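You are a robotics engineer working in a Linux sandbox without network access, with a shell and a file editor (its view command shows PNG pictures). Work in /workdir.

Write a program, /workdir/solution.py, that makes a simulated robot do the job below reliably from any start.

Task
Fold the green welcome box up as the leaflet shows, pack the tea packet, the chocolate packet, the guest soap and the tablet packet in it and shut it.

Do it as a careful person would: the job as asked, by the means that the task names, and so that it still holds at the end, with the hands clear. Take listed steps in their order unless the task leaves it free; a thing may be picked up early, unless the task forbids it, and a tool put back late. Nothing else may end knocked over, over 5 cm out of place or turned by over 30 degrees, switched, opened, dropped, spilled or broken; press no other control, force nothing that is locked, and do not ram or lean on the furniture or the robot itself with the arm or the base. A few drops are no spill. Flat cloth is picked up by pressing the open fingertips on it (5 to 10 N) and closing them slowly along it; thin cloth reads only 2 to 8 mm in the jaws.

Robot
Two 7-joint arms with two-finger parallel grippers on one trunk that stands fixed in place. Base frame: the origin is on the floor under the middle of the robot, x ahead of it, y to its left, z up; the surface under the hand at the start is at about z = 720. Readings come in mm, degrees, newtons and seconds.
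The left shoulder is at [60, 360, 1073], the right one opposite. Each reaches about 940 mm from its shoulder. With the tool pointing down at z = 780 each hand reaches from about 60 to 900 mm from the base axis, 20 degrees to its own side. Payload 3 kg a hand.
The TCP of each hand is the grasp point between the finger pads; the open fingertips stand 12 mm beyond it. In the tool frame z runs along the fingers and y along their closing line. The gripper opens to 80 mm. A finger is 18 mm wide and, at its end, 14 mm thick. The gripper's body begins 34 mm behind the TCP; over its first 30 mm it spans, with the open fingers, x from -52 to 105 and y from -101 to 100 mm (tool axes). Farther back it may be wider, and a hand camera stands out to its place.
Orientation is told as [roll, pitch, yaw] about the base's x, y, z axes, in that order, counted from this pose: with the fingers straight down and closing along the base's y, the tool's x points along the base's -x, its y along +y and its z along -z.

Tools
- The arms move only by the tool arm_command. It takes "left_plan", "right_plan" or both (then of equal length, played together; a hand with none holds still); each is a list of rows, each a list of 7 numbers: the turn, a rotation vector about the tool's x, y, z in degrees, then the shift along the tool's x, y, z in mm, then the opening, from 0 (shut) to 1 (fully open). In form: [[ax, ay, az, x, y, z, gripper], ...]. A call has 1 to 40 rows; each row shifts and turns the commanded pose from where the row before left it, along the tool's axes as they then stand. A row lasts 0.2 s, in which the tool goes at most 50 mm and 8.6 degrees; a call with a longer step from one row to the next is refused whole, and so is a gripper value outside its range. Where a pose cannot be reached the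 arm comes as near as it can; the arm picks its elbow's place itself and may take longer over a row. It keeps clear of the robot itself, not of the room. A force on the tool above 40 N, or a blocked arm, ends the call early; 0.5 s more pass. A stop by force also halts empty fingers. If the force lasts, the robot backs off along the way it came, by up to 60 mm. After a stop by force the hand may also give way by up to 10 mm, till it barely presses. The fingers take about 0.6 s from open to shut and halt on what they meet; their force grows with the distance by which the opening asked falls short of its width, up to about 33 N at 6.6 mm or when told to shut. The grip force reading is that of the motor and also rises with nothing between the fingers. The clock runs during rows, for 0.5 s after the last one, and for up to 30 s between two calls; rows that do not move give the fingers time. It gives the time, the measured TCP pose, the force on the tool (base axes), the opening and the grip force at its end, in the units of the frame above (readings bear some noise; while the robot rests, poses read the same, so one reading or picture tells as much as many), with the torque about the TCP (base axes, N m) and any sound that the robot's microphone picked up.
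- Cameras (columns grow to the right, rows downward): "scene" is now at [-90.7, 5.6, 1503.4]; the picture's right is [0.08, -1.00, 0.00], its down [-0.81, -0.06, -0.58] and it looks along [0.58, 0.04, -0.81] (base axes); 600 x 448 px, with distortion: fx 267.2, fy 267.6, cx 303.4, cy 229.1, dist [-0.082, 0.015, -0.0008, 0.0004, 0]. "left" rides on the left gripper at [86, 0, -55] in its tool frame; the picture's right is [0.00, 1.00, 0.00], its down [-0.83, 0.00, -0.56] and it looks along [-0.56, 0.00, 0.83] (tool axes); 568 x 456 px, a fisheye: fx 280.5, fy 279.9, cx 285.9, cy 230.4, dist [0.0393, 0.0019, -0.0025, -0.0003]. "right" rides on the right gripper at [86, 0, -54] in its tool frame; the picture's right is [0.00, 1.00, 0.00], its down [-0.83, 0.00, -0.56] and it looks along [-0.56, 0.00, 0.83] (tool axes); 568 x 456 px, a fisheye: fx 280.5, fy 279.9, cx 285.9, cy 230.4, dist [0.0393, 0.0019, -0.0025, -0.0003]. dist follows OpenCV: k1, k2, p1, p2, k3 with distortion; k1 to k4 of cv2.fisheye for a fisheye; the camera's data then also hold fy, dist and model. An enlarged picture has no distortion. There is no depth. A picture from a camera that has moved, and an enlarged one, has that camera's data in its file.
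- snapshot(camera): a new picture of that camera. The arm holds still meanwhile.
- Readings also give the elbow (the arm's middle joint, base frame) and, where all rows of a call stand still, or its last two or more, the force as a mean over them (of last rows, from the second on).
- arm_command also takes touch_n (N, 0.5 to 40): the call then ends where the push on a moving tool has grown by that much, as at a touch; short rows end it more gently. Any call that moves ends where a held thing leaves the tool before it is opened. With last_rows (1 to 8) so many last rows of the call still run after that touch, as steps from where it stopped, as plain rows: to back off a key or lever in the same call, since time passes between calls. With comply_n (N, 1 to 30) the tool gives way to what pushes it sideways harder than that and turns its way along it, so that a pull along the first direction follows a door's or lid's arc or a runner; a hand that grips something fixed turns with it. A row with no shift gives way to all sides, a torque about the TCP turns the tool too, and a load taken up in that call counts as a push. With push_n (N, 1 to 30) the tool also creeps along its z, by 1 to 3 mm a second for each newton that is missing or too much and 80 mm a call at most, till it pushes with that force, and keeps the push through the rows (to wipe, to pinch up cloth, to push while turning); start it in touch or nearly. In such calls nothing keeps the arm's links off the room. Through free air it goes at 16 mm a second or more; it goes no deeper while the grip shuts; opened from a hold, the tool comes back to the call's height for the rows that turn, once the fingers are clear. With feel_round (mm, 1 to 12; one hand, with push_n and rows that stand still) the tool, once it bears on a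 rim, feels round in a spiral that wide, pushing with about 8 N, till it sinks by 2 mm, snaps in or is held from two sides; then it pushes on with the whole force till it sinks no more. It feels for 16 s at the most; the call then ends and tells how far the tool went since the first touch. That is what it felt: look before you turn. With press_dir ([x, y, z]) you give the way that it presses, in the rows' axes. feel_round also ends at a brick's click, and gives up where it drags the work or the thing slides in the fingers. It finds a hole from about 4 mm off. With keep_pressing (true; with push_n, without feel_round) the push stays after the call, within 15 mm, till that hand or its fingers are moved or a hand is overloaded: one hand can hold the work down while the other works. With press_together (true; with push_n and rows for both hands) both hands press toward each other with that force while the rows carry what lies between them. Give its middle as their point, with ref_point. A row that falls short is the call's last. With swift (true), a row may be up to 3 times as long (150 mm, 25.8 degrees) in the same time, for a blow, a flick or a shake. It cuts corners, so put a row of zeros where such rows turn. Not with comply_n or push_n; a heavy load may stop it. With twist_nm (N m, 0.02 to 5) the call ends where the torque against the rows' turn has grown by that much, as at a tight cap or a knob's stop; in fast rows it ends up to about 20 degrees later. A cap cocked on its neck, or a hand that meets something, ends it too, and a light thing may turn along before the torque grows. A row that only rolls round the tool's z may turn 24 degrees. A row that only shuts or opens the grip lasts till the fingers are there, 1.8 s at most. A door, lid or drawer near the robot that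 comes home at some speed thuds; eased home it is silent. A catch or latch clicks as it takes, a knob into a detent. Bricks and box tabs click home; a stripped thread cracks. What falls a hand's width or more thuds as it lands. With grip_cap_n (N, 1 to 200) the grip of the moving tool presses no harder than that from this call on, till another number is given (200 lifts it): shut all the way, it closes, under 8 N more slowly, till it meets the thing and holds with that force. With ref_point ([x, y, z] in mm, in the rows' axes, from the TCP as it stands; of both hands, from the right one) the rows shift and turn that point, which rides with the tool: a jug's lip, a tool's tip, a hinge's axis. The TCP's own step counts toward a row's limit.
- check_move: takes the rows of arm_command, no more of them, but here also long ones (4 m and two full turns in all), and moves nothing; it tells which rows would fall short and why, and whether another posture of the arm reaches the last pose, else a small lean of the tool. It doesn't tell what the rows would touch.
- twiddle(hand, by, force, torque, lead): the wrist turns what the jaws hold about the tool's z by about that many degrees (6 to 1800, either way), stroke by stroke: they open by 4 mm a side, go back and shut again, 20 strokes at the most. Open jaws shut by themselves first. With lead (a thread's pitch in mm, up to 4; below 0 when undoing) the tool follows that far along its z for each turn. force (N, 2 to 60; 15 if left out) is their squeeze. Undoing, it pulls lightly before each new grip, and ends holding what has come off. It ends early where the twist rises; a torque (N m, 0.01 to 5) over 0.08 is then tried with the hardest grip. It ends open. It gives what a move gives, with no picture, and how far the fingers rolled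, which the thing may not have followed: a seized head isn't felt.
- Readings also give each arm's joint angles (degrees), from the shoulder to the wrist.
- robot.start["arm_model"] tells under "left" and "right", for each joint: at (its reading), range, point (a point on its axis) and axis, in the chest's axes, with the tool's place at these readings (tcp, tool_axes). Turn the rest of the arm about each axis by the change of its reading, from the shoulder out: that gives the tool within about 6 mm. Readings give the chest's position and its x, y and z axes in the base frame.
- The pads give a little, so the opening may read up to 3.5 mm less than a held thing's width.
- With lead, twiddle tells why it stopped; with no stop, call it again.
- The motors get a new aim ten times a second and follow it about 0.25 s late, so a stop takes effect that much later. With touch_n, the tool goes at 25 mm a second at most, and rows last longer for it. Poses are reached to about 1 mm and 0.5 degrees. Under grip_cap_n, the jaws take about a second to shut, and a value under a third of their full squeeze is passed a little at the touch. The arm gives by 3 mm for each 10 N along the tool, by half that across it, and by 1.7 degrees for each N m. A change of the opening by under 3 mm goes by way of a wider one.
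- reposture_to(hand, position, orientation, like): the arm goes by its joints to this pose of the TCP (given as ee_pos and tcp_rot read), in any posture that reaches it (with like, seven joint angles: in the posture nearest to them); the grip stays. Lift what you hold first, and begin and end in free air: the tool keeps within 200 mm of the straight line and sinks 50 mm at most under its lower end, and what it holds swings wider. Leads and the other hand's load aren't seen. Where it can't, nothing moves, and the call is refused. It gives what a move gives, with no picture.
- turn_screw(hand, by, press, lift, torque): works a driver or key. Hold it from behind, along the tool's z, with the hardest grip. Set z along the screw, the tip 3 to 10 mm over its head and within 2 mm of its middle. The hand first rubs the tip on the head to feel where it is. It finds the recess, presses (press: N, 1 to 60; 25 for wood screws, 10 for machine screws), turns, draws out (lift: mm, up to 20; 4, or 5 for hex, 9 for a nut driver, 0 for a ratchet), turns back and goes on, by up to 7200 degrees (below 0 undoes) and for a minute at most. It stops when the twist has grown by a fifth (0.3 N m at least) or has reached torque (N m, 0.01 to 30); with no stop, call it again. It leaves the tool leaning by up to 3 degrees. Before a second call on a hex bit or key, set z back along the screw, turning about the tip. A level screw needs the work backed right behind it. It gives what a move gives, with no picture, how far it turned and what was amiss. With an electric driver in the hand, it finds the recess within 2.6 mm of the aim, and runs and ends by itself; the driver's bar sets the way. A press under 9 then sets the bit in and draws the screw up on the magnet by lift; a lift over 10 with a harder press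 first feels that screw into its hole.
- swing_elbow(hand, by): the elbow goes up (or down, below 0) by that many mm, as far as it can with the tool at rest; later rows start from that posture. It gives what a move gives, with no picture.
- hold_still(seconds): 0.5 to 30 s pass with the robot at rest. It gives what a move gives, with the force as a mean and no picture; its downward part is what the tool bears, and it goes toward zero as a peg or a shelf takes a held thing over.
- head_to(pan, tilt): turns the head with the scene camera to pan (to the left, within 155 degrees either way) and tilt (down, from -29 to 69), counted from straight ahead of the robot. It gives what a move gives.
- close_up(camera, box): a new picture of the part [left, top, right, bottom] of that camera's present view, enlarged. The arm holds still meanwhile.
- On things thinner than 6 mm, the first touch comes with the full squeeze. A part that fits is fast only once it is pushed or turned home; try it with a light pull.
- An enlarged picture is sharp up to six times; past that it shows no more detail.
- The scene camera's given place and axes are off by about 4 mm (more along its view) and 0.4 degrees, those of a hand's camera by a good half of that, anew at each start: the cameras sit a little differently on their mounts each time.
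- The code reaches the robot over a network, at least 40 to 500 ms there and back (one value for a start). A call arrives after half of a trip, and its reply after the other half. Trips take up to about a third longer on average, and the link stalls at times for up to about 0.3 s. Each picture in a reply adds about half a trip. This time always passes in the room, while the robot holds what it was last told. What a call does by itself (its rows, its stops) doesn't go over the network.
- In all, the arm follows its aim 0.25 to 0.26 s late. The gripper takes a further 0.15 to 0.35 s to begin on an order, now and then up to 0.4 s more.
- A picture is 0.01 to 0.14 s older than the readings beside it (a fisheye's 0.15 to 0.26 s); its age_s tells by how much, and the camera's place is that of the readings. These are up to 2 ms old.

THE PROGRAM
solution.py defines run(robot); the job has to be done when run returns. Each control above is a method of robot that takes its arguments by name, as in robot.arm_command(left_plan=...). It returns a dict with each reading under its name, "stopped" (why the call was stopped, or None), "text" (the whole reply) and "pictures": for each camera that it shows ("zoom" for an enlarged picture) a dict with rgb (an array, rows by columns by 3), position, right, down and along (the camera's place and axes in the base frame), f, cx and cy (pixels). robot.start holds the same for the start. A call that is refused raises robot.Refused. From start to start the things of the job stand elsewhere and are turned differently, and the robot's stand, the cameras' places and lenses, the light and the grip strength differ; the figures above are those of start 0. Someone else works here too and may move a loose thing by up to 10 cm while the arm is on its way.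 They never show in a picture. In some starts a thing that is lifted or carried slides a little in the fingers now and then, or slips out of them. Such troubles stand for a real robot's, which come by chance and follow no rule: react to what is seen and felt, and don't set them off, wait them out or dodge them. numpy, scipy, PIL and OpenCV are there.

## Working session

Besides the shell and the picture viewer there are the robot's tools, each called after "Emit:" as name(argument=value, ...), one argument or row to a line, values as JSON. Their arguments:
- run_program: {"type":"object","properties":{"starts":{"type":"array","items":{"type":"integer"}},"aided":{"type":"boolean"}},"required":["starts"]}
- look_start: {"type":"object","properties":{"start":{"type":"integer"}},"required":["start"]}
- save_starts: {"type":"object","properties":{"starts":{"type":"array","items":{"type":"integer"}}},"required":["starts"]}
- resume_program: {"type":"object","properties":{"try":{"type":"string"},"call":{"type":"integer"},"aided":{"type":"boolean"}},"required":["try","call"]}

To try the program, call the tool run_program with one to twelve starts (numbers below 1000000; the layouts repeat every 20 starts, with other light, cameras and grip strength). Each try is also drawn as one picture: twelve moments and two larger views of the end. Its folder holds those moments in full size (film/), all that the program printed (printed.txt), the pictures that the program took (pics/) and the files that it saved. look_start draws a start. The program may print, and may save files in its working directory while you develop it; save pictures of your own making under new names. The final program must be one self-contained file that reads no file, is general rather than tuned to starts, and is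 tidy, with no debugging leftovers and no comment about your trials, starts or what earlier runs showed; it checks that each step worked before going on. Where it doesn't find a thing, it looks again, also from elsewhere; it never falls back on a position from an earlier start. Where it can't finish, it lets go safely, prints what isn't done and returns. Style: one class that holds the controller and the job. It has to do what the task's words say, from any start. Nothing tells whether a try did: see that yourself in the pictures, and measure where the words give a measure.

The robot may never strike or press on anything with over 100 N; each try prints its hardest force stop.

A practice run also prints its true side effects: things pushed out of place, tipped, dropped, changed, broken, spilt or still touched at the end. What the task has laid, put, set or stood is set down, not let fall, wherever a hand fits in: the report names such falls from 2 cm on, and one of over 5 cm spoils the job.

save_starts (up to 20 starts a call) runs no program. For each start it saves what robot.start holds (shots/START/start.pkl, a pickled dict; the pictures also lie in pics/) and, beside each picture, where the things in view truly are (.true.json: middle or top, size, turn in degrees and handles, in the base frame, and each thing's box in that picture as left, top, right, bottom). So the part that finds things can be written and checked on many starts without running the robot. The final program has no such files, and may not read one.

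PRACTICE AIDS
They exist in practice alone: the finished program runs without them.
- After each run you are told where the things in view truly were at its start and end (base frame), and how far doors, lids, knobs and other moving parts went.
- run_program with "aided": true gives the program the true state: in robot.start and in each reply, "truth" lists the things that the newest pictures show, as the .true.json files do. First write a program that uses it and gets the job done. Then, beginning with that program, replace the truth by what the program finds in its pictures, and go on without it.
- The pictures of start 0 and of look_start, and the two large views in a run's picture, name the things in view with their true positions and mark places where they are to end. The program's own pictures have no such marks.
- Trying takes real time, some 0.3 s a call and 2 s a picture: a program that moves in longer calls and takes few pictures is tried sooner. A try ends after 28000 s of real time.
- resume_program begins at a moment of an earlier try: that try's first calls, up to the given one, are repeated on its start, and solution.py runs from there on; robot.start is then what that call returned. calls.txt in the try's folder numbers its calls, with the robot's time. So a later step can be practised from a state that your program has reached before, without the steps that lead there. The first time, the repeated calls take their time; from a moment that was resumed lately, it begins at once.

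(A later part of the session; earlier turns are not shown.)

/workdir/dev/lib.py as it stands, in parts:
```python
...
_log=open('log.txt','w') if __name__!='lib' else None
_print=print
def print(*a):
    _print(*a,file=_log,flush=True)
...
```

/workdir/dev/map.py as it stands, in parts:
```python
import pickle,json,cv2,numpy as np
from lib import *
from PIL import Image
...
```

View /workdir/all.png

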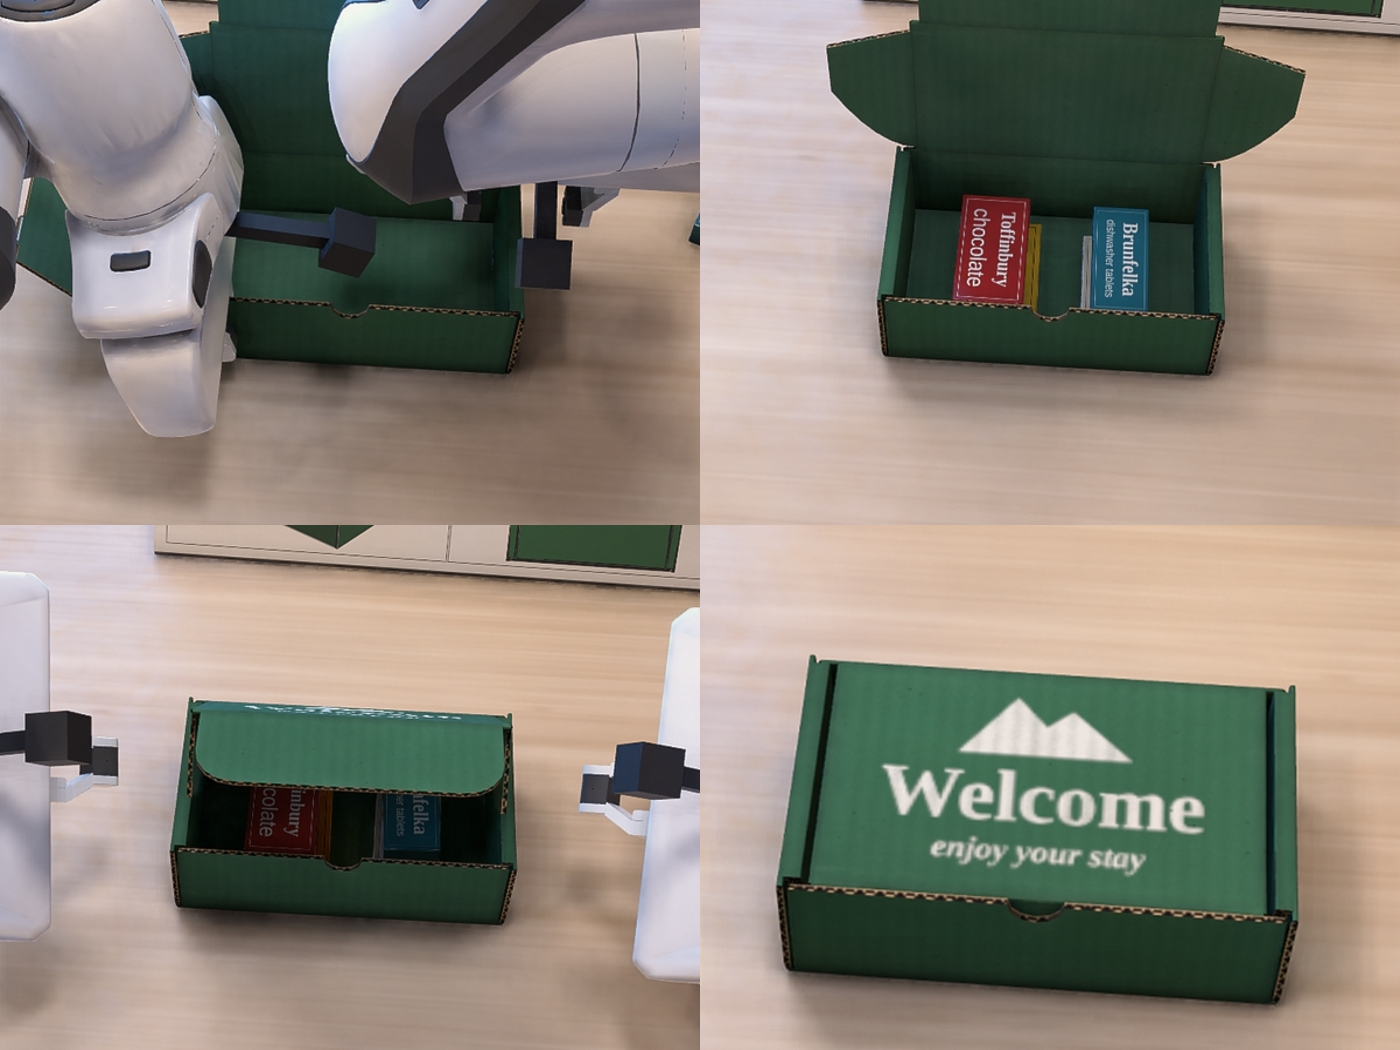

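```bash
cd /workdir/dev; cat > t15.py <<'E'
import json,pickle,numpy as np
from lib import *
for n in range(20):
    T={}
    for cam in ('scene','left','right'):
        for x in json.load(open(f'../shots/{n}/pics/000_{cam}.true.json'))['things']: T[x['name']]=x
    l=T.get('welcome box leaflet')
    print(n,l and (l['centre'],l['size'],l['yaw'],l.get('tilt'),l.get('foot_top_z')),[(k[:4],*x['centre'][:2],x['yaw']) for k,x in T.items() if 'packet' in k or 'soap' in k], [k for k in T if 'green' not in k and 'packet' not in k and 'soap' not in k and 'leaflet' not in k])
E
sed -i 's/^_print=print/_print=print/' lib.py; python3 - <<'E'
import re
s=open('/workdir/dev/t15.py').read().replace('from lib import *','')
exec(s)
E
python3 -c "
import pickle; s=pickle.load(open('/workdir/shots/3/start.pkl','rb')); print(s.keys()); print(s['text']); print(s['arm_model']['left']['range'], s['arm_model'].keys())"
```

```text
0 ([800.0, -64.0, 853.0], [420.0, 193.0, 265.0], -91.0, 0, [720.0, 985.0]) [('tea ', 620.0, 201.0, 140.0), ('choc', 545.0, 311.0, -176.0), ('gues', 633.0, -224.0, -53.0), ('tabl', 533.0, -238.0, 161.0)] []
1 ([769.0, -225.0, 853.0], [420.0, 193.0, 265.0], -104.0, 0, [720.0, 985.0]) [('tea ', 567.0, 378.0, 121.0), ('choc', 639.0, 247.0, 138.0), ('gues', 503.0, -205.0, 59.0), ('tabl', 530.0, -331.0, -112.0)] []
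2 ([794.0, -136.0, 853.0], [420.0, 193.0, 265.0], -86.0, 0, [720.0, 985.0]) [('tea ', 498.0, 412.0, 168.0), ('choc', 720.0, 413.0, -51.0), ('gues', 502.0, -192.0, 30.0), ('tabl', 526.0, -272.0, 15.0)] []
3 None [('tea ', 718.0, 220.0, 105.0), ('choc', 698.0, 352.0, 2.0), ('gues', 469.0, -322.0, 5.0), ('tabl', 593.0, -278.0, 77.0)] []
4 None [('tea ', 737.0, 202.0, 171.0), ('choc', 468.0, 262.0, 173.0), ('gues', 642.0, -229.0, -175.0), ('tabl', 617.0, -404.0, -101.0)] []
5 None [('tea ', 597.0, 322.0, -56.0), ('choc', 723.0, 311.0, 63.0), ('gues', 610.0, -280.0, 101.0), ('tabl', 581.0, -174.0, 103.0)] []
6 ([834.0, -119.0, 853.0], [420.0, 193.0, 265.0], -89.0, 0, [720.0, 985.0]) [('tea ', 692.0, 171.0, -146.0), ('choc', 473.0, 399.0, -131.0), ('gues', 496.0, -295.0, -28.0), ('tabl', 620.0, -210.0, -171.0)] []
7 None [('tea ', 540.0, 380.0, 142.0), ('choc', 645.0, 400.0, -111.0), ('gues', 526.0, -193.0, -166.0), ('tabl', 615.0, -268.0, -122.0)] []
8 ([870.0, -160.0, 853.0], [420.0, 193.0, 265.0], -89.0, 0, [720.0, 985.0]) [('tea ', 507.0, 260.0, 89.0), ('choc', 724.0, 283.0, -67.0), ('gues', 561.0, -303.0, 106.0), ('tabl', 702.0, -162.0, -157.0)] []
9 None [('tea ', 526.0, 177.0, 147.0), ('choc', 458.0, 288.0, -129.0), ('gues', 690.0, -287.0, -161.0), ('tabl', 594.0, -333.0, -96.0)] []
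10 None [('tea ', 519.0, 490.0, 60.0), ('choc', 635.0, 354.0, -44.0), ('gues', 547.0, -264.0, 20.0), ('tabl', 651.0, -122.0, -61.0)] []
11 None [('tea ', 682.0, 323.0, -108.0), ('choc', 568.0, 380.0, 99.0), ('gues', 658.0, -321.0, -31.0), ('tabl', 426.0, -278.0, -104.0)] []
12 None [('tea ', 739.0, 242.0, 36.0), ('choc', 695.0, 355.0, 87.0), ('gues', 454.0, -287.0, 80.0), ('tabl', 648.0, -322.0, -163.0)] []
13 None [('tea ', 810.0, 327.0, 42.0), ('choc', 526.0, 257.0, -111.0), ('gues', 423.0, -284.0, 25.0), ('tabl', 655.0, -161.0, 167.0)] []
14 ([915.0, -136.0, 853.0], [420.0, 193.0, 265.0], -89.0, 0, [720.0, 985.0]) [('tea ', 598.0, 398.0, 12.0), ('choc', 641.0, 224.0, -158.0), ('gues', 625.0, -278.0, 164.0), ('tabl', 633.0, -381.0, 102.0)] []
15 None [('tea ', 461.0, 333.0, 80.0), ('choc', 666.0, 268.0, 15.0), ('gues', 597.0, -244.0, 63.0), ('tabl', 660.0, -127.0, -139.0)] []
16 ([859.0, -94.0, 853.0], [420.0, 193.0, 265.0], -91.0, 0, [720.0, 985.0]) [('tea ', 747.0, 225.0, -20.0), ('choc', 734.0, 387.0, 163.0), ('gues', 510.0, -237.0, 168.0), ('tabl', 639.0, -219.0, -38.0)] []
17 None [('tea ', 759.0, 87.0, -25.0), ('choc', 570.0, 213.0, 15.0), ('gues', 357.0, -351.0, -148.0), ('tabl', 610.0, -309.0, -149.0)] []
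18 None [('tea ', 775.0, 272.0, -168.0), ('choc', 467.0, 513.0, -101.0), ('gues', 573.0, -247.0, 114.0), ('tabl', 694.0, -150.0, 153.0)] []
19 None [('tea ', 751.0, 8.0, 37.0), ('choc', 566.0, 209.0, 19.0), ('gues', 464.0, -316.0, 26.0), ('tabl', 560.0, -308.0, 61.0)] []
dict_keys(['stopped', 'text', 't', 'left_ee_pos', 'left_tcp_rot', 'left_force', 'left_wrist_torque', 'left_grip_width', 'left_finger_force', 'left_joint angles', 'left_elbow', 'right_ee_pos', 'right_tcp_rot', 'right_force', 'right_wrist_torque', 'right_grip_width', 'right_finger_force', 'right_joint angles', 'right_elbow', 'chest position', 'chest axes', 'head pan, tilt', 'pictures', 'arm_model'])
t: 0.0
left_ee_pos: [485.0, 195.3, 969.8]
left_tcp_rot: [0.0, 0.0, 0.0]
left_force: [-0.6, -0.3, 0.4]
left_wrist_torque: [0.01, -0.04, 0.03]
left_grip_width: 80.1
left_finger_force: 0.1
left_joint angles: [15.6, -7.2, 5.6, 143.4, 1.1, 43.8, 20.3]
left_elbow: [99.6, 341.7, 1396.2]
right_ee_pos: [565.9, -176.6, 986.3]
right_tcp_rot: [0.0, 0.0, 0.0]
right_force: [0.4, 1.1, 0.1]
right_wrist_torque: [0.02, 0.0, 0.02]
right_grip_width: 80.0
right_finger_force: 0.0
right_joint angles: [14.5, 4.2, 5.5, 126.6, -0.5, 49.2, 20.3]
right_elbow: [162.1, -327.9, 1381.8]
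chest position: [-0.1, 0.1, 1073.0]
chest axes: [[1.0, 0.0004, 0.0], [-0.0004, 1.0, 0.0], [0.0, 0.0, 1.0]]
head pan, tilt: [-1.8, 51.8]
[[-164.0, 164.0], [-99.0, 99.0], [-164.0, 164.0], [6.0, 174.0], [-164.0, 164.0], [-33.0, 179.0], [-209.0, 119.0]] dict_keys(['left', 'right'])
```

View /workdir/shots/4/pics/000_right.png

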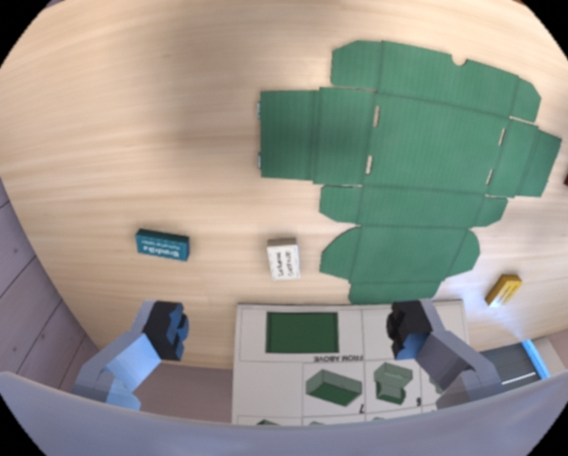

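```bash
cd /workdir/runs; for r in 026 027 028 029 030 031 032 033; do echo "== $r"; d=$(ls -d ${r}_*); grep -m1 -n "b=Bot(robot)" $d/solution.py | cut -c1-100; cut -c1-210 $d/log.txt | head -34; done 2>&1 | head -230
```

```text
== 026
129:    b=Bot(robot); B=Box(365.04,24.62,1.42); H,P=Rr,L
t6.2 go r [379.5  24.4 755.5] err[ 0.1 -0.6  0.9] 0.2d F[-0.2 -0.3  0.6] g79.8 l [235.6  19.4 737.8] err[ 0.3 -2.  -1.4] 0.2d F[-0.2  0.9  0.4] g39.5 
   J [55.7, 24.4, 3.2, 153.9, -14.3, 2.5, 74.4] [20.2, 36.6, 24.9, 122.8, 0.7, 41.0, -139.2]
[279.0, -240.7, 1280.0]
   J [55.6, 24.4, 3.2, 154.1, -14.4, 2.1, 74.3] [-14.3, 60.9, 57.8, 119.7, -46.4, 53.6, -108.4]
[363.8, -367.2, 1188.4]
left hand would fall short: row 1 (row 1: the arm would meet the other arm; short by 56.0 mm and 0.0 degrees; no clear posture reaches the last pose from here; it does with the tool turned by [-15.0, 0.0, 0.0] 
t10.4  r [379.7  24.8 737.8] err[0. 0. 0.] 0.0d F[ 0.2 -0.2 -0.5] g79.8 stopped in row 4 (right hand): F changed by as much as was asked; the 
t11.6 press r [379.6  24.8 737.4] err[0. 0. 0.] 0.0d F[ 1.5 -4.4 21.3] g79.8 
t13.1 trim r [379.6  24.8 737.4] err[0. 0. 0.] 0.0d F[ 2.2 -5.8 21.7] g79.8 
t14.5 trim r [379.6  24.8 737.3] err[0. 0. 0.] 0.0d F[ 3.5 -2.1 23.4] g79.8 
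t16.2  l [235.3  19.6 732.4] err[0. 0. 0.] 0.0d F[-0.2 -0.2 -0.2] g39.5 stopped in row 5 (left hand): F changed by as much as was asked; the c
t19.6 push l [241.3  19.8 732.6] err[0. 0. 0.] 0.0d F[-9.2 -0.8  1.3] g39.5 
   t19.6 {} (365.0, 25.0, 721.0, -89.0, 0)
t23.6 lift l [273.   21.1 766. ] err[0. 0. 0.] 0.0d F[0.2 0.3 0.2] g39.5 
   t23.6 {} (365.0, 25.0, 721.0, -89.0, 0)
t25.5 re l [233.4  20.9 743.2] err[-0.9 -0.5 -1. ] 0.1d F[1.2 1.  0.2] g39.5 
   t25.5 {} (365.0, 25.0, 721.0, -89.0, 0)
== 027
128:    b=Bot(robot); B=Box(365.04,24.62,1.42); H,P=Rr,L
--- xopen 9
t20.2  l [235.1  21.9 732.5] err[0. 0. 0.] 0.0d F[-0.2  0.3  0.5] g39.5 stopped in row 5 (left hand): F changed by as much as was asked; the c
t23.7 push l [241.2  22.  732.6] err[0. 0. 0.] 0.0d F[-9.9  0.5  4. ] g39.5 
   [241.4  22.1 733.8] [-8.5 -1.  -0.7] 1.2 slip 0.1
   [241.7  22.5 736. ] [-9.3 -2.5 -0.9] 3.4 slip 0.0
   [242.   22.6 738.3] [-8.7 -1.9 -1.1] 5.5 slip 0.2
   [242.1  22.7 740.5] [-8.9 -1.2 -0.7] 7.4 slip 0.5
   [242.6  22.8 743.2] [-9.  -0.1 -0.8] 9.5 slip 1.0
--- xshut 9
t33.4  l [238.1  55.1 732.4] err[0. 0. 0.] 0.0d F[0.3 0.  0.2] g0.0 stopped in row 6 (left hand): F changed by as much as was asked; the c
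t36.8 push l [240.6  56.2 732.4] err[0. 0. 0.] 0.0d F[-8.5  0.4  1.3] g0.0 
   [240.9  56.2 733.8] [-7.5  0.6 -1.6] 1.2 slip 0.2
   [240.8  56.3 735.7] [-7.8  0.  -1.8] 3.2 slip 0.0
   [241.2  56.2 738.4] [-8.3  0.7 -1.3] 5.5 slip 0.4
   [241.3  56.3 740.7] [-8.1  0.2 -0.7] 7.6 slip 0.6
   [241.8  56.4 743.5] [-9.9 -1.8 -1.1] 9.7 slip 1.2
--- xshut-3 9
t45.9  l [236.1  55.7 732.8] err[0. 0. 0.] 0.0d F[0.  0.3 0.2] g13.9 stopped in row 5 (left hand): F passed its limit at 40 N (the readings stops so far: 1, the hardest at 40 N
t47.5  l [240.   55.8 732.9] err[-0.1  0.   0. ] 0.1d F[0.5 0.6 0.4] g0.2  stops so far: 1, the hardest at 40 N
t49.4 push l [250.   55.9 732.9] err[0. 0. 0.] 0.0d F[-1.2 -0.3  0.5] g0.2  stops so far: 1, the hardest at 40 N
t50.5  l [253.5  56.3 735.4] err[0. 0. 0.] 0.0d F[-0.9 -0.2  0.1] g0.2  stops so far: 1, the hardest at 40 N
   [253.5  56.3 735.4] [-0.9 -0.2  0.1] 1.6 slip 1.0
t52.0  l [234.3  55.5 743.9] err[ 0.7 -0.9  0.4] 0.2d F[ 0.3 -0.3  0. ] g0.2  stops so far: 1, the hardest at 40 N
--- y 9
t55.2  l [229.6  56.3 738.9] err[ 0.4  0.  -0.1] 0.2d F[-0.1  0.3  0.7] g0.2  stops so far: 1, the hardest at 40 N
t57.0  l [229.3  56.9 732.5] err[0. 0. 0.] 0.0d F[-0.1  0.1 -0.1] g0.2 stopped in row 6 (left hand): F changed by as much as was asked; the c stops so far: 1, the hardest at 40 N
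t58.6  l [233.1  56.2 732.3] err[-0.2 -0.8 -0.3] 0.0d F[ 0.   0.1 -0.1] g0.2  stops so far: 1, the hardest at 40 N
t59.8 push l [235.6  57.  732.4] err[0. 0. 0.] 0.0d F[-0.4  1.  -0.1] g0.2 stopped in row 3 (left hand): F passed its limit at 40 N (the readings stops so far: 2, the hardest at 40 N
t60.8  l [241.3  56.4 735. ] err[0. 0. 0.] 0.0d F[-0.3 -0.9 -0.3] g0.2  stops so far: 2, the hardest at 40 N
   [241.3  56.4 735. ] [-0.3 -0.9 -0.3] 1.3 slip 1.2
t62.1  l [230.1  56.6 744.3] err[0.9 0.3 0.3] 0.0d F[-0.3 -0.1  0.2] g0.2  stops so far: 2, the hardest at 40 N
--- y5 5
t63.1  l [228.7  56.8 738.9] err[-0.5  0.5 -0.1] 0.2d F[ 0.1 -0.2  0.3] g0.2  stops so far: 2, the hardest at 40 N
t64.8  l [229.9  57.2 732.4] err[0. 0. 0.] 0.0d F[ 0.2 -0.1 -0.7] g0.2 stopped in row 6 (left hand): F changed by as much as was asked; the c stops so far: 2, the hardest at 40 N
== 028
128:    b=Bot(robot); B=Box(365.04,24.62,1.42); H,P=Rr,L
   24.8 [241.4  22.4 733.7] [0.1, 1.2, 1.3] [-8.8 -0.4 -1.5] 1.4 slip -0.1 [ 1.  -2.3 23.4] [379.2  25.2 737.3]
   t24.8 {'front wall': 1.4} (365.0, 25.0, 721.0, -89.0, 0)
   25.8 [241.3  22.7 736.3] [0.1, 1.2, 1.3] [-8.9 -1.8 -0.3] 3.7 slip 0.1 [ 1.2 -1.8 23.2] [379.3  25.3 737.3]
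   t25.8 {'front wall': 3.7} (365.0, 25.0, 721.0, -89.0, 0)
 w 29.4 [241.5  22.8 736.3] [-9.   1.5 -0.9] 3.8 slip 0.0
 w 33.1 [241.6  22.8 736.5] [-8.7  0.8 -1.3] 3.9 slip 0.1
   34.1 [242.   22.9 738.6] [0.1, 1.3, 1.3] [-9.4  0.1 -0.3] 5.9 slip 0.2 [ 1.9 -2.4 22.7] [379.6  25.4 737.4]
   t34.1 {'front wall': 5.9} (366.0, 25.0, 721.0, -89.0, 0)
   35.2 [242.5  23.  741.1] [0.1, 1.2, 1.3] [-7.5  1.2 -0.8] 7.9 slip 0.7 [ 1.8 -3.2 22.1] [379.6  25.4 737.3]
   t35.2 {'front wall': 7.9} (366.0, 25.0, 721.0, -89.0, 0)
   36.2 [242.5  22.7 742.9] [0.1, 1.2, 1.3] [-8.8  0.  -1.2] 9.2 slip 1.1 [ 2.3 -1.8 23.5] [379.6  25.4 737.4]
   t36.2 {'front wall': 9.2} (366.0, 25.0, 721.0, -89.0, 0)
   37.3 [243.1  22.4 745.6] [0.1, 1.2, 1.3] [-7.7  0.3 -1. ] 10.5 slip 2.5 [ 2.4 -2.3 23.2] [379.6  25.4 737.4]
   t37.3 {'front wall': 10.5} (366.0, 25.0, 721.0, -89.0, 0)
   38.3 [247.   22.8 749.1] [0.0, 0.9, 1.4] [-0.2  0.  -0.1] 0.0 slip 16.7 [ 1.8 -2.6 23.9] [379.6  25.4 737.3]
   t38.3 {} (366.0, 25.0, 721.0, -89.0, 0)
== 029
128:    b=Bot(robot); B=Box(365.04,24.62,1.42); H,P=Rr,L
--- x 8
t20.4 z l [237.   56.8 733.1] err[-0.2  0.3  0.5] 0.1d F[ 0.3 -0.4  0.4] g7.1 
t21.4 z l [237.1  56.8 733.1] err[-0.1  0.3  0.8] 0.1d F[0.2 0.5 0.1] g7.1 
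t23.3 push l [240.5  57.  732.6] err[0. 0. 0.] 0.0d F[-7.6 -1.1  1. ] g7.0 
t24.7 side l [241.   59.2 732.7] err[0. 0. 0.] 0.0d F[-7.  -3.3  1.6] g7.2 
t26.2 side l [241.1  57.8 732.4] err[0. 0. 0.] 0.0d F[-6.7  2.4  3.4] g6.8 
t27.0 side l [241.2  57.9 732.4] err[0. 0. 0.] 0.0d F[-8.4 -1.2  2. ] g6.8 
--- y 8
t32.9 z l [231.   56.3 732.5] err[ 2.8  0.1 -0.7] 0.4d F[ 0.4 -0.4  1.2] g7.1 
t34.0 z l [231.1  56.2 732.6] err[ 2.9 -0.  -0.9] 0.4d F[ 0.4 -0.4 -0.8] g7.1 
t35.8 push l [232.8  56.5 732.6] err[0. 0. 0.] 0.0d F[-8.4 -2.1  0.2] g5.9 
t37.1 side l [233.3  57.1 732.5] err[0. 0. 0.] 0.0d F[ 0.5  0.  -0.4] g7.0 stopped in row 4 (right hand): F passed its limit at 40 N (the reading stops so far: 1, the hardest at 40 N
t38.5 side l [242.5  53.4 732.4] err[0. 0. 0.] 0.0d F[ 0.1  0.1 -0.2] g7.0  stops so far: 1, the hardest at 40 N
t39.4 side l [244.7  54.6 732.6] err[0. 0. 0.] 0.0d F[-0.6  0.1 -0.4] g7.0  stops so far: 1, the hardest at 40 N
t40.4  l [249.6  54.  734.9] err[0. 0. 0.] 0.0d F[0.  0.1 0.2] g6.9  stops so far: 1, the hardest at 40 N
   [249.6  54.  734.9] [0.0, -0.3, -88.5] [0.  0.1 0.2] 0.8 slip 1.7
t42.0  l [224.5  56.4 744.8] err[-0.7  0.2  0.8] 0.3d F[ 0.  -0.7  0.6] g7.0  stops so far: 1, the hardest at 40 N
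== 030
128:    b=Bot(robot); B=Box(365.04,24.62,1.42); H,P=Rr,L
--- y 8
t22.7  l [230.   52.5 732.5] err[0. 0. 0.] 0.0d F[ 0.7  0.2 -0.8] g0.0 stopped in row 7 (left hand): F changed by as much as was asked; the c
t26.0 push l [236.3  52.5 732.6] err[0. 0. 0.] 0.0d F[-6.7  1.6  1.4] g0.0 
   [236.4  52.7 734.2] [-0.1, 0.2, -88.7] [-7.4  0.9 -1.1] 1.3 slip 0.4 [ 1.9 -3.  23. ]
   [236.4  52.7 736.4] [-0.1, 0.3, -88.7] [-7.   1.4 -1.1] 3.6 slip 0.2 [ 1.5 -3.8 23.5]
   [236.7  52.6 738.7] [-0.1, 0.3, -88.7] [-7.1  1.9 -1.2] 5.8 slip 0.3 [ 0.2 -2.5 23.6]
   [236.9  52.8 741.1] [-0.1, 0.3, -88.7] [-6.5  0.7 -1.3] 8.1 slip 0.4 [ 0.5 -3.3 23.1]
   [237.4  52.9 744. ] [-0.1, 0.2, -88.8] [-7.2  0.8 -1.3] 11.1 slip 0.2 [ 2.2 -2.9 24.7]
   [237.9  52.8 745.9] [-0.1, 0.2, -88.7] [-6.4  2.7 -2.2] 12.9 slip 0.3 [ 1.1 -3.2 23.8]
   [238.5  52.6 748.2] [-0.1, 0.3, -88.7] [-6.2  1.4 -3.2] 15.0 slip 0.6 [ 1. -4. 24.]
   [239.5  52.8 751. ] [-0.1, 0.2, -88.8] [-7.2 -0.6 -3.1] 16.7 slip 1.7 [ 1.2 -3.2 22.3]
   [240.2  52.9 753.5] [-0.1, 0.2, -88.7] [-5.4  1.1 -2.5] 18.8 slip 2.1 [ 1.4 -2.7 23.3]
   [243.4  52.5 756.9] [0.2, 0.1, -88.6] [ 0.2  0.2 -0.4] 2.7 slip 21.6 [ 1.5 -2.8 24. ]
== 031
128:    b=Bot(robot); B=Box(365.04,24.62,1.42); H,P=Rr,L
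t22.5  l [230.9  47.8 732.6] err[0. 0. 0.] 0.0d F[ 1.3 -0.1 -0.7] g0.0 stopped in row 7 (left hand): F passed its limit at 40 N (the readings stops so far: 1, the hardest at 40 N
t24.0  l [234.4  47.7 732.3] err[ 0.5 -0.2 -0.5] 0.1d F[0.  0.2 0.9] g0.0  stops so far: 1, the hardest at 40 N
t25.6 push l [247.3  49.2 732.4] err[0. 0. 0.] 0.0d F[-1.3  1.  -0.1] g0.0  stops so far: 1, the hardest at 40 N
   t25.6 {} (377.0, 25.0, 721.0, -89.0, 0)
t28.1 lift l [256.1  50.4 751.6] err[0. 0. 0.] 0.0d F[-14.5  -0.4 -10.6] g0.0  stops so far: 1, the hardest at 40 N
   t28.1 {'front wall': 0.8} (382.0, 24.0, 722.0, -89.0, 0)
[14.8 -0.3  9.9]
t29.5 45 l [255.   46.8 765.7] err[ 3.9 -1.   4.3] 1.2d F[-3.6  0.6 -0.1] g0.0  stops so far: 1, the hardest at 40 N
   t29.5 {'front wall': 0.8} (382.0, 25.0, 721.0, -90.0, 0)
t33.4 re l [242.1  19.5 747.2] err[ 5.8 -1.9  5. ] 1.0d F[ 0.7 -0.3  0.7] g24.0  stops so far: 1, the hardest at 40 N
   t33.4 {'front wall': 0.8} (381.0, 25.0, 721.0, -90.0, 0)
== 032
132:    b=Bot(robot); B=Box(365.04,24.62,1.42); H,P=Rr,L
t22.8  l [232.   47.9 732.3] err[0. 0. 0.] 0.0d F[0.2 0.3 1.4] g0.0 stopped in row 7 (left hand): F changed by as much as was asked; the c
t25.7 push l [237.   48.2 732.7] err[0. 0. 0.] 0.0d F[-12.1   1.3   1.1] g0.0 
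   t25.7 {} (365.0, 25.0, 721.0, -89.0, 0)
t28.1 lift l [242.7  49.2 755.6] err[0. 0. 0.] 0.0d F[-8.9  0.7 -0.7] g0.0 
   t28.1 {'front wall': 22.5} (367.0, 25.0, 721.0, -89.0, 0)
[ 3.6 -2.6 22.1]
t29.5 45 l [246.7  48.6 759.9] err[0. 0. 0.] 0.0d F[ 0.9 -0.3  0.9] g0.0 stopped in row 4 (right hand): F passed its limit at 40 N (the reading stops so far: 1, the hardest at 40 N
   t29.5 {'front wall': 7.3} (372.0, 25.0, 722.0, -89.0, 0)
t33.1 re l [236.5  21.9 742.4] err[0.2 0.5 0.2] 0.1d F[ 0.   0.6 -0.5] g23.9  stops so far: 1, the hardest at 40 N
   t33.1 {'front wall': 7.3} (372.0, 25.0, 721.0, -89.0, 0)
t35.4  l [275.   22.2 769.4] err[ 0.3 -0.2  0.3] 0.4d F[-0.2 -0.5  0.7] g23.9  stops so far: 1, the hardest at 40 N
t36.8  l [274.6  22.2 769.1] err[-0.1 -0.2  0. ] 0.3d F[-0.1  0.   0.6] g23.9  stops so far: 1, the hardest at 40 N
to65 L [ 0.1 -0.  -0.1] R [0.3 0.  0.4] [274.6  22.2 769.1] err [-0.1 -0.2  0. ] g 23.9
   t36.8 {'front wall': 7.3} (373.0, 25.0, 721.0, -89.0, 0)
t38.3  l [247.6  21.2 747.6] err[-0.6 -0.5  0.1] 0.2d F[-0.9  0.1 -0.4] g23.9  stops so far: 1, the hardest at 40 N
   t38.3 {'front wall': 7.3} (373.0, 26.0, 722.0, -89.0, 0)
t40.9  l [293.2  23.  773.9] err[-0.6  0.1  0.3] 0.2d F[-0.5 -0.9  0.4] g23.9  stops so far: 1, the hardest at 40 N
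t42.4  l [293.1  23.2 773.8] err[-0.7  0.3  0.2] 0.2d F[-0.4 -0.7 -0.6] g23.9  stops so far: 1, the hardest at 40 N
to90 L [-0.   0.  -0.1] R [ 0.1 -0.1  0.1] [293.1  23.2 773.8] err [-0.7  0.3  0.2] g 23.9
   t42.4 {'front wall': 7.3} (373.0, 26.0, 721.0, -89.0, 0)
t52.4  l [293.1  23.1 773.8] err[-0.7  0.2  0.2] 0.2d F[-0.5  0.  -0.2] g23.9  stops so far: 1, the hardest at 40 N
still L [-0.1 -0.3  0.1] R [ 0.1 -0.1  0.1] [293.1  23.1 773.8] err [-0.7  0.2  0.2] g 23.9
   t52.4 {'front wall': 7.3} (373.0, 26.0, 721.0, -89.0, 0)
t53.9  l [264.7  22.1 764. ] err[-0.9 -0.1 -0.5] 0.3d F[-0.2 -0.1 -0.1] g23.9  stops so far: 1, the hardest at 40 N
   t53.9 {'front wall': 7.3} (373.0, 26.0, 722.0, -89.0, 0)
t56.4  l [307.1  23.8 770.8] err[ 0.   0.6 -1.2] 0.1d F[-0.4 -0.3  0.4] g23.9  stops so far: 1, the hardest at 40 N
t57.8  l [307.   23.8 770.8] err[-0.1  0.6 -1.2] 0.1d F[ 0.2 -0.8 -0.5] g23.9  stops so far: 1, the hardest at 40 N
to107 L [-0.1  0.1  0.1] R [ 0.1  0.1 -0. ] [307.   23.8 770.8] err [-0.1  0.6 -1.2] g 23.9
   t57.8 {'front wall': 7.3} (373.0, 26.0, 721.0, -89.0, 0)
t59.2  l [279.8  23.2 770.2] err[-0.2  0.7 -0.7] 0.1d F[0.1 0.6 0.6] g23.9  stops so far: 1, the hardest at 40 N
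   t59.2 {'front wall': 7.3} (373.0, 26.0, 721.0, -89.0, 0)
   t62.9 {'front wall': 7.3} (373.0, 26.0, 721.0, -89.0, 0)
   J [119.2, 34.2, -49.8, 157.7, -9.5, -7.3, 87.0] [-12.8, 62.2, 55.7, 118.7, -48.1, 52.0, -107.6]
== 033
132:    b=Bot(robot); B=Box(365.04,24.62,1.42); H,P=Rr,L
t22.6  l [232.4  46.  732.4] err[0. 0. 0.] 0.0d F[ 0.3 -0.4  0.4] g0.0 stopped in row 7 (left hand): F changed by as much as was asked; the c
t23.9 press r [379.1  25.3 737.3] err[0. 0. 0.] 0.0d F[ 2.5 -3.  25.7] g79.8 
t26.8 push l [236.4  46.1 732.8] err[0. 0. 0.] 0.0d F[-7.8  0.   1.4] g0.0 
   t26.8 {} (365.0, 25.0, 721.0, -89.0, 0)
t29.0 lift l [241.1  46.6 755. ] err[0. 0. 0.] 0.0d F[-7.5  0.1 -0.8] g0.0 
   t29.0 {'front wall': 22.2} (365.0, 25.0, 721.0, -89.0, 0)
[ 3.7 -3.5 26. ]
t30.6 re l [236.6  45.9 735.9] err[ 2.2 -0.2  2.1] 0.5d F[-2.6 -1.7  1. ] g0.0 
   t30.6 {'front wall': 1.7} (365.0, 25.0, 721.0, -89.0, 0)
t32.1 push l [236.9  45.9 735.4] err[0. 0. 0.] 0.0d F[-7.5  0.   0.9] g0.0 
   t32.1 {'front wall': 1.1} (365.0, 25.0, 721.0, -89.0, 0)
t34.7 lift2 l [253.   46.5 769. ] err[0. 0. 0.] 0.0d F[0.  0.5 0.1] g0.0 
   t34.7 {'front wall': 5.2} (365.0, 25.0, 721.0, -89.0, 0)
[ 3.2 -2.5 25.5]
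t38.4 re l [236.8  21.1 743.2] err[ 0.5 -0.3  1. ] 0.3d F[-0.2 -0.4  0.2] g24.1 
   t38.4 {'front wall': 5.2} (365.0, 25.0, 721.0, -89.0, 0)
```

```bash
cd /workdir/dev; cat e17.py e18.py
```

```text
def run(robot):
    b=Bot(robot); B=Box(365.04,24.62,1.42); H,P=Rr,L
    ang=lambda:b.truth['front wall']['now']
    T=B.T(0,pitch=1); pd=list(T.T@B.R@A(1,0,0)); z0=732.4; N=9
    for k in range(12):
        b.move({P:[(b.cmd[P][0]+A(0,0,2.5),None,None),S]},v=2.5,push_n=N,press_dir=pd)
        print('  ',b.last['t'],b.meas(P)[0],b.last['left_tcp_rot'],b.F(P),ang(),'slip %.1f'%(b.meas(P)[0][2]-z0-58.5*sin(ang())),b.F(H),b.meas(H)[0]); b.angles()
        if k==1:
            for i in range(2):
                b.move({P:[S]*15},push_n=N,press_dir=pd); print(' w',b.last['t'],b.meas(P)[0],b.F(P),ang(),'slip %.1f'%(b.meas(P)[0][2]-z0-58.5*sin(ang())))
        if b.F(P)[0]>-1: break
def run(robot):
    b=Bot(robot); B=Box(365.04,24.62,1.42); H,P=Rr,L
    ang=lambda:b.truth['front wall']['now']
    b.by(P,[-3,0,8],v=4)
    for name,T,off,g,v,N in [('y',B.T(-90),(0,14,12),0,30,8)]:
        print('---',name,N)
        b.move({P:[B.pose((-121,v,7),T,off)+(g,),S]}); b.sync(P); b.by(P,[0,0,-15],v=1.5,touch_n=1.5); z0=b.meas(P)[0][2]
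        b.by(P,B.R@A(3,0,0.2),v=1); pd=list(T.T@B.R@A(1,0,0))
        b.move({P:[S]*6},push_n=N,press_dir=pd,log='push')
        for k in range(13):
            b.move({P:[(b.cmd[P][0]+A(0,0,2.5),None,None),S]},v=2.5,push_n=N,press_dir=pd)
            print('  ',b.meas(P)[0],b.last['left_tcp_rot'],b.F(P),ang(),'slip %.1f'%(b.meas(P)[0][2]-z0-58.5*sin(ang())),b.F(H))
            if b.F(P)[0]>-1: break
```

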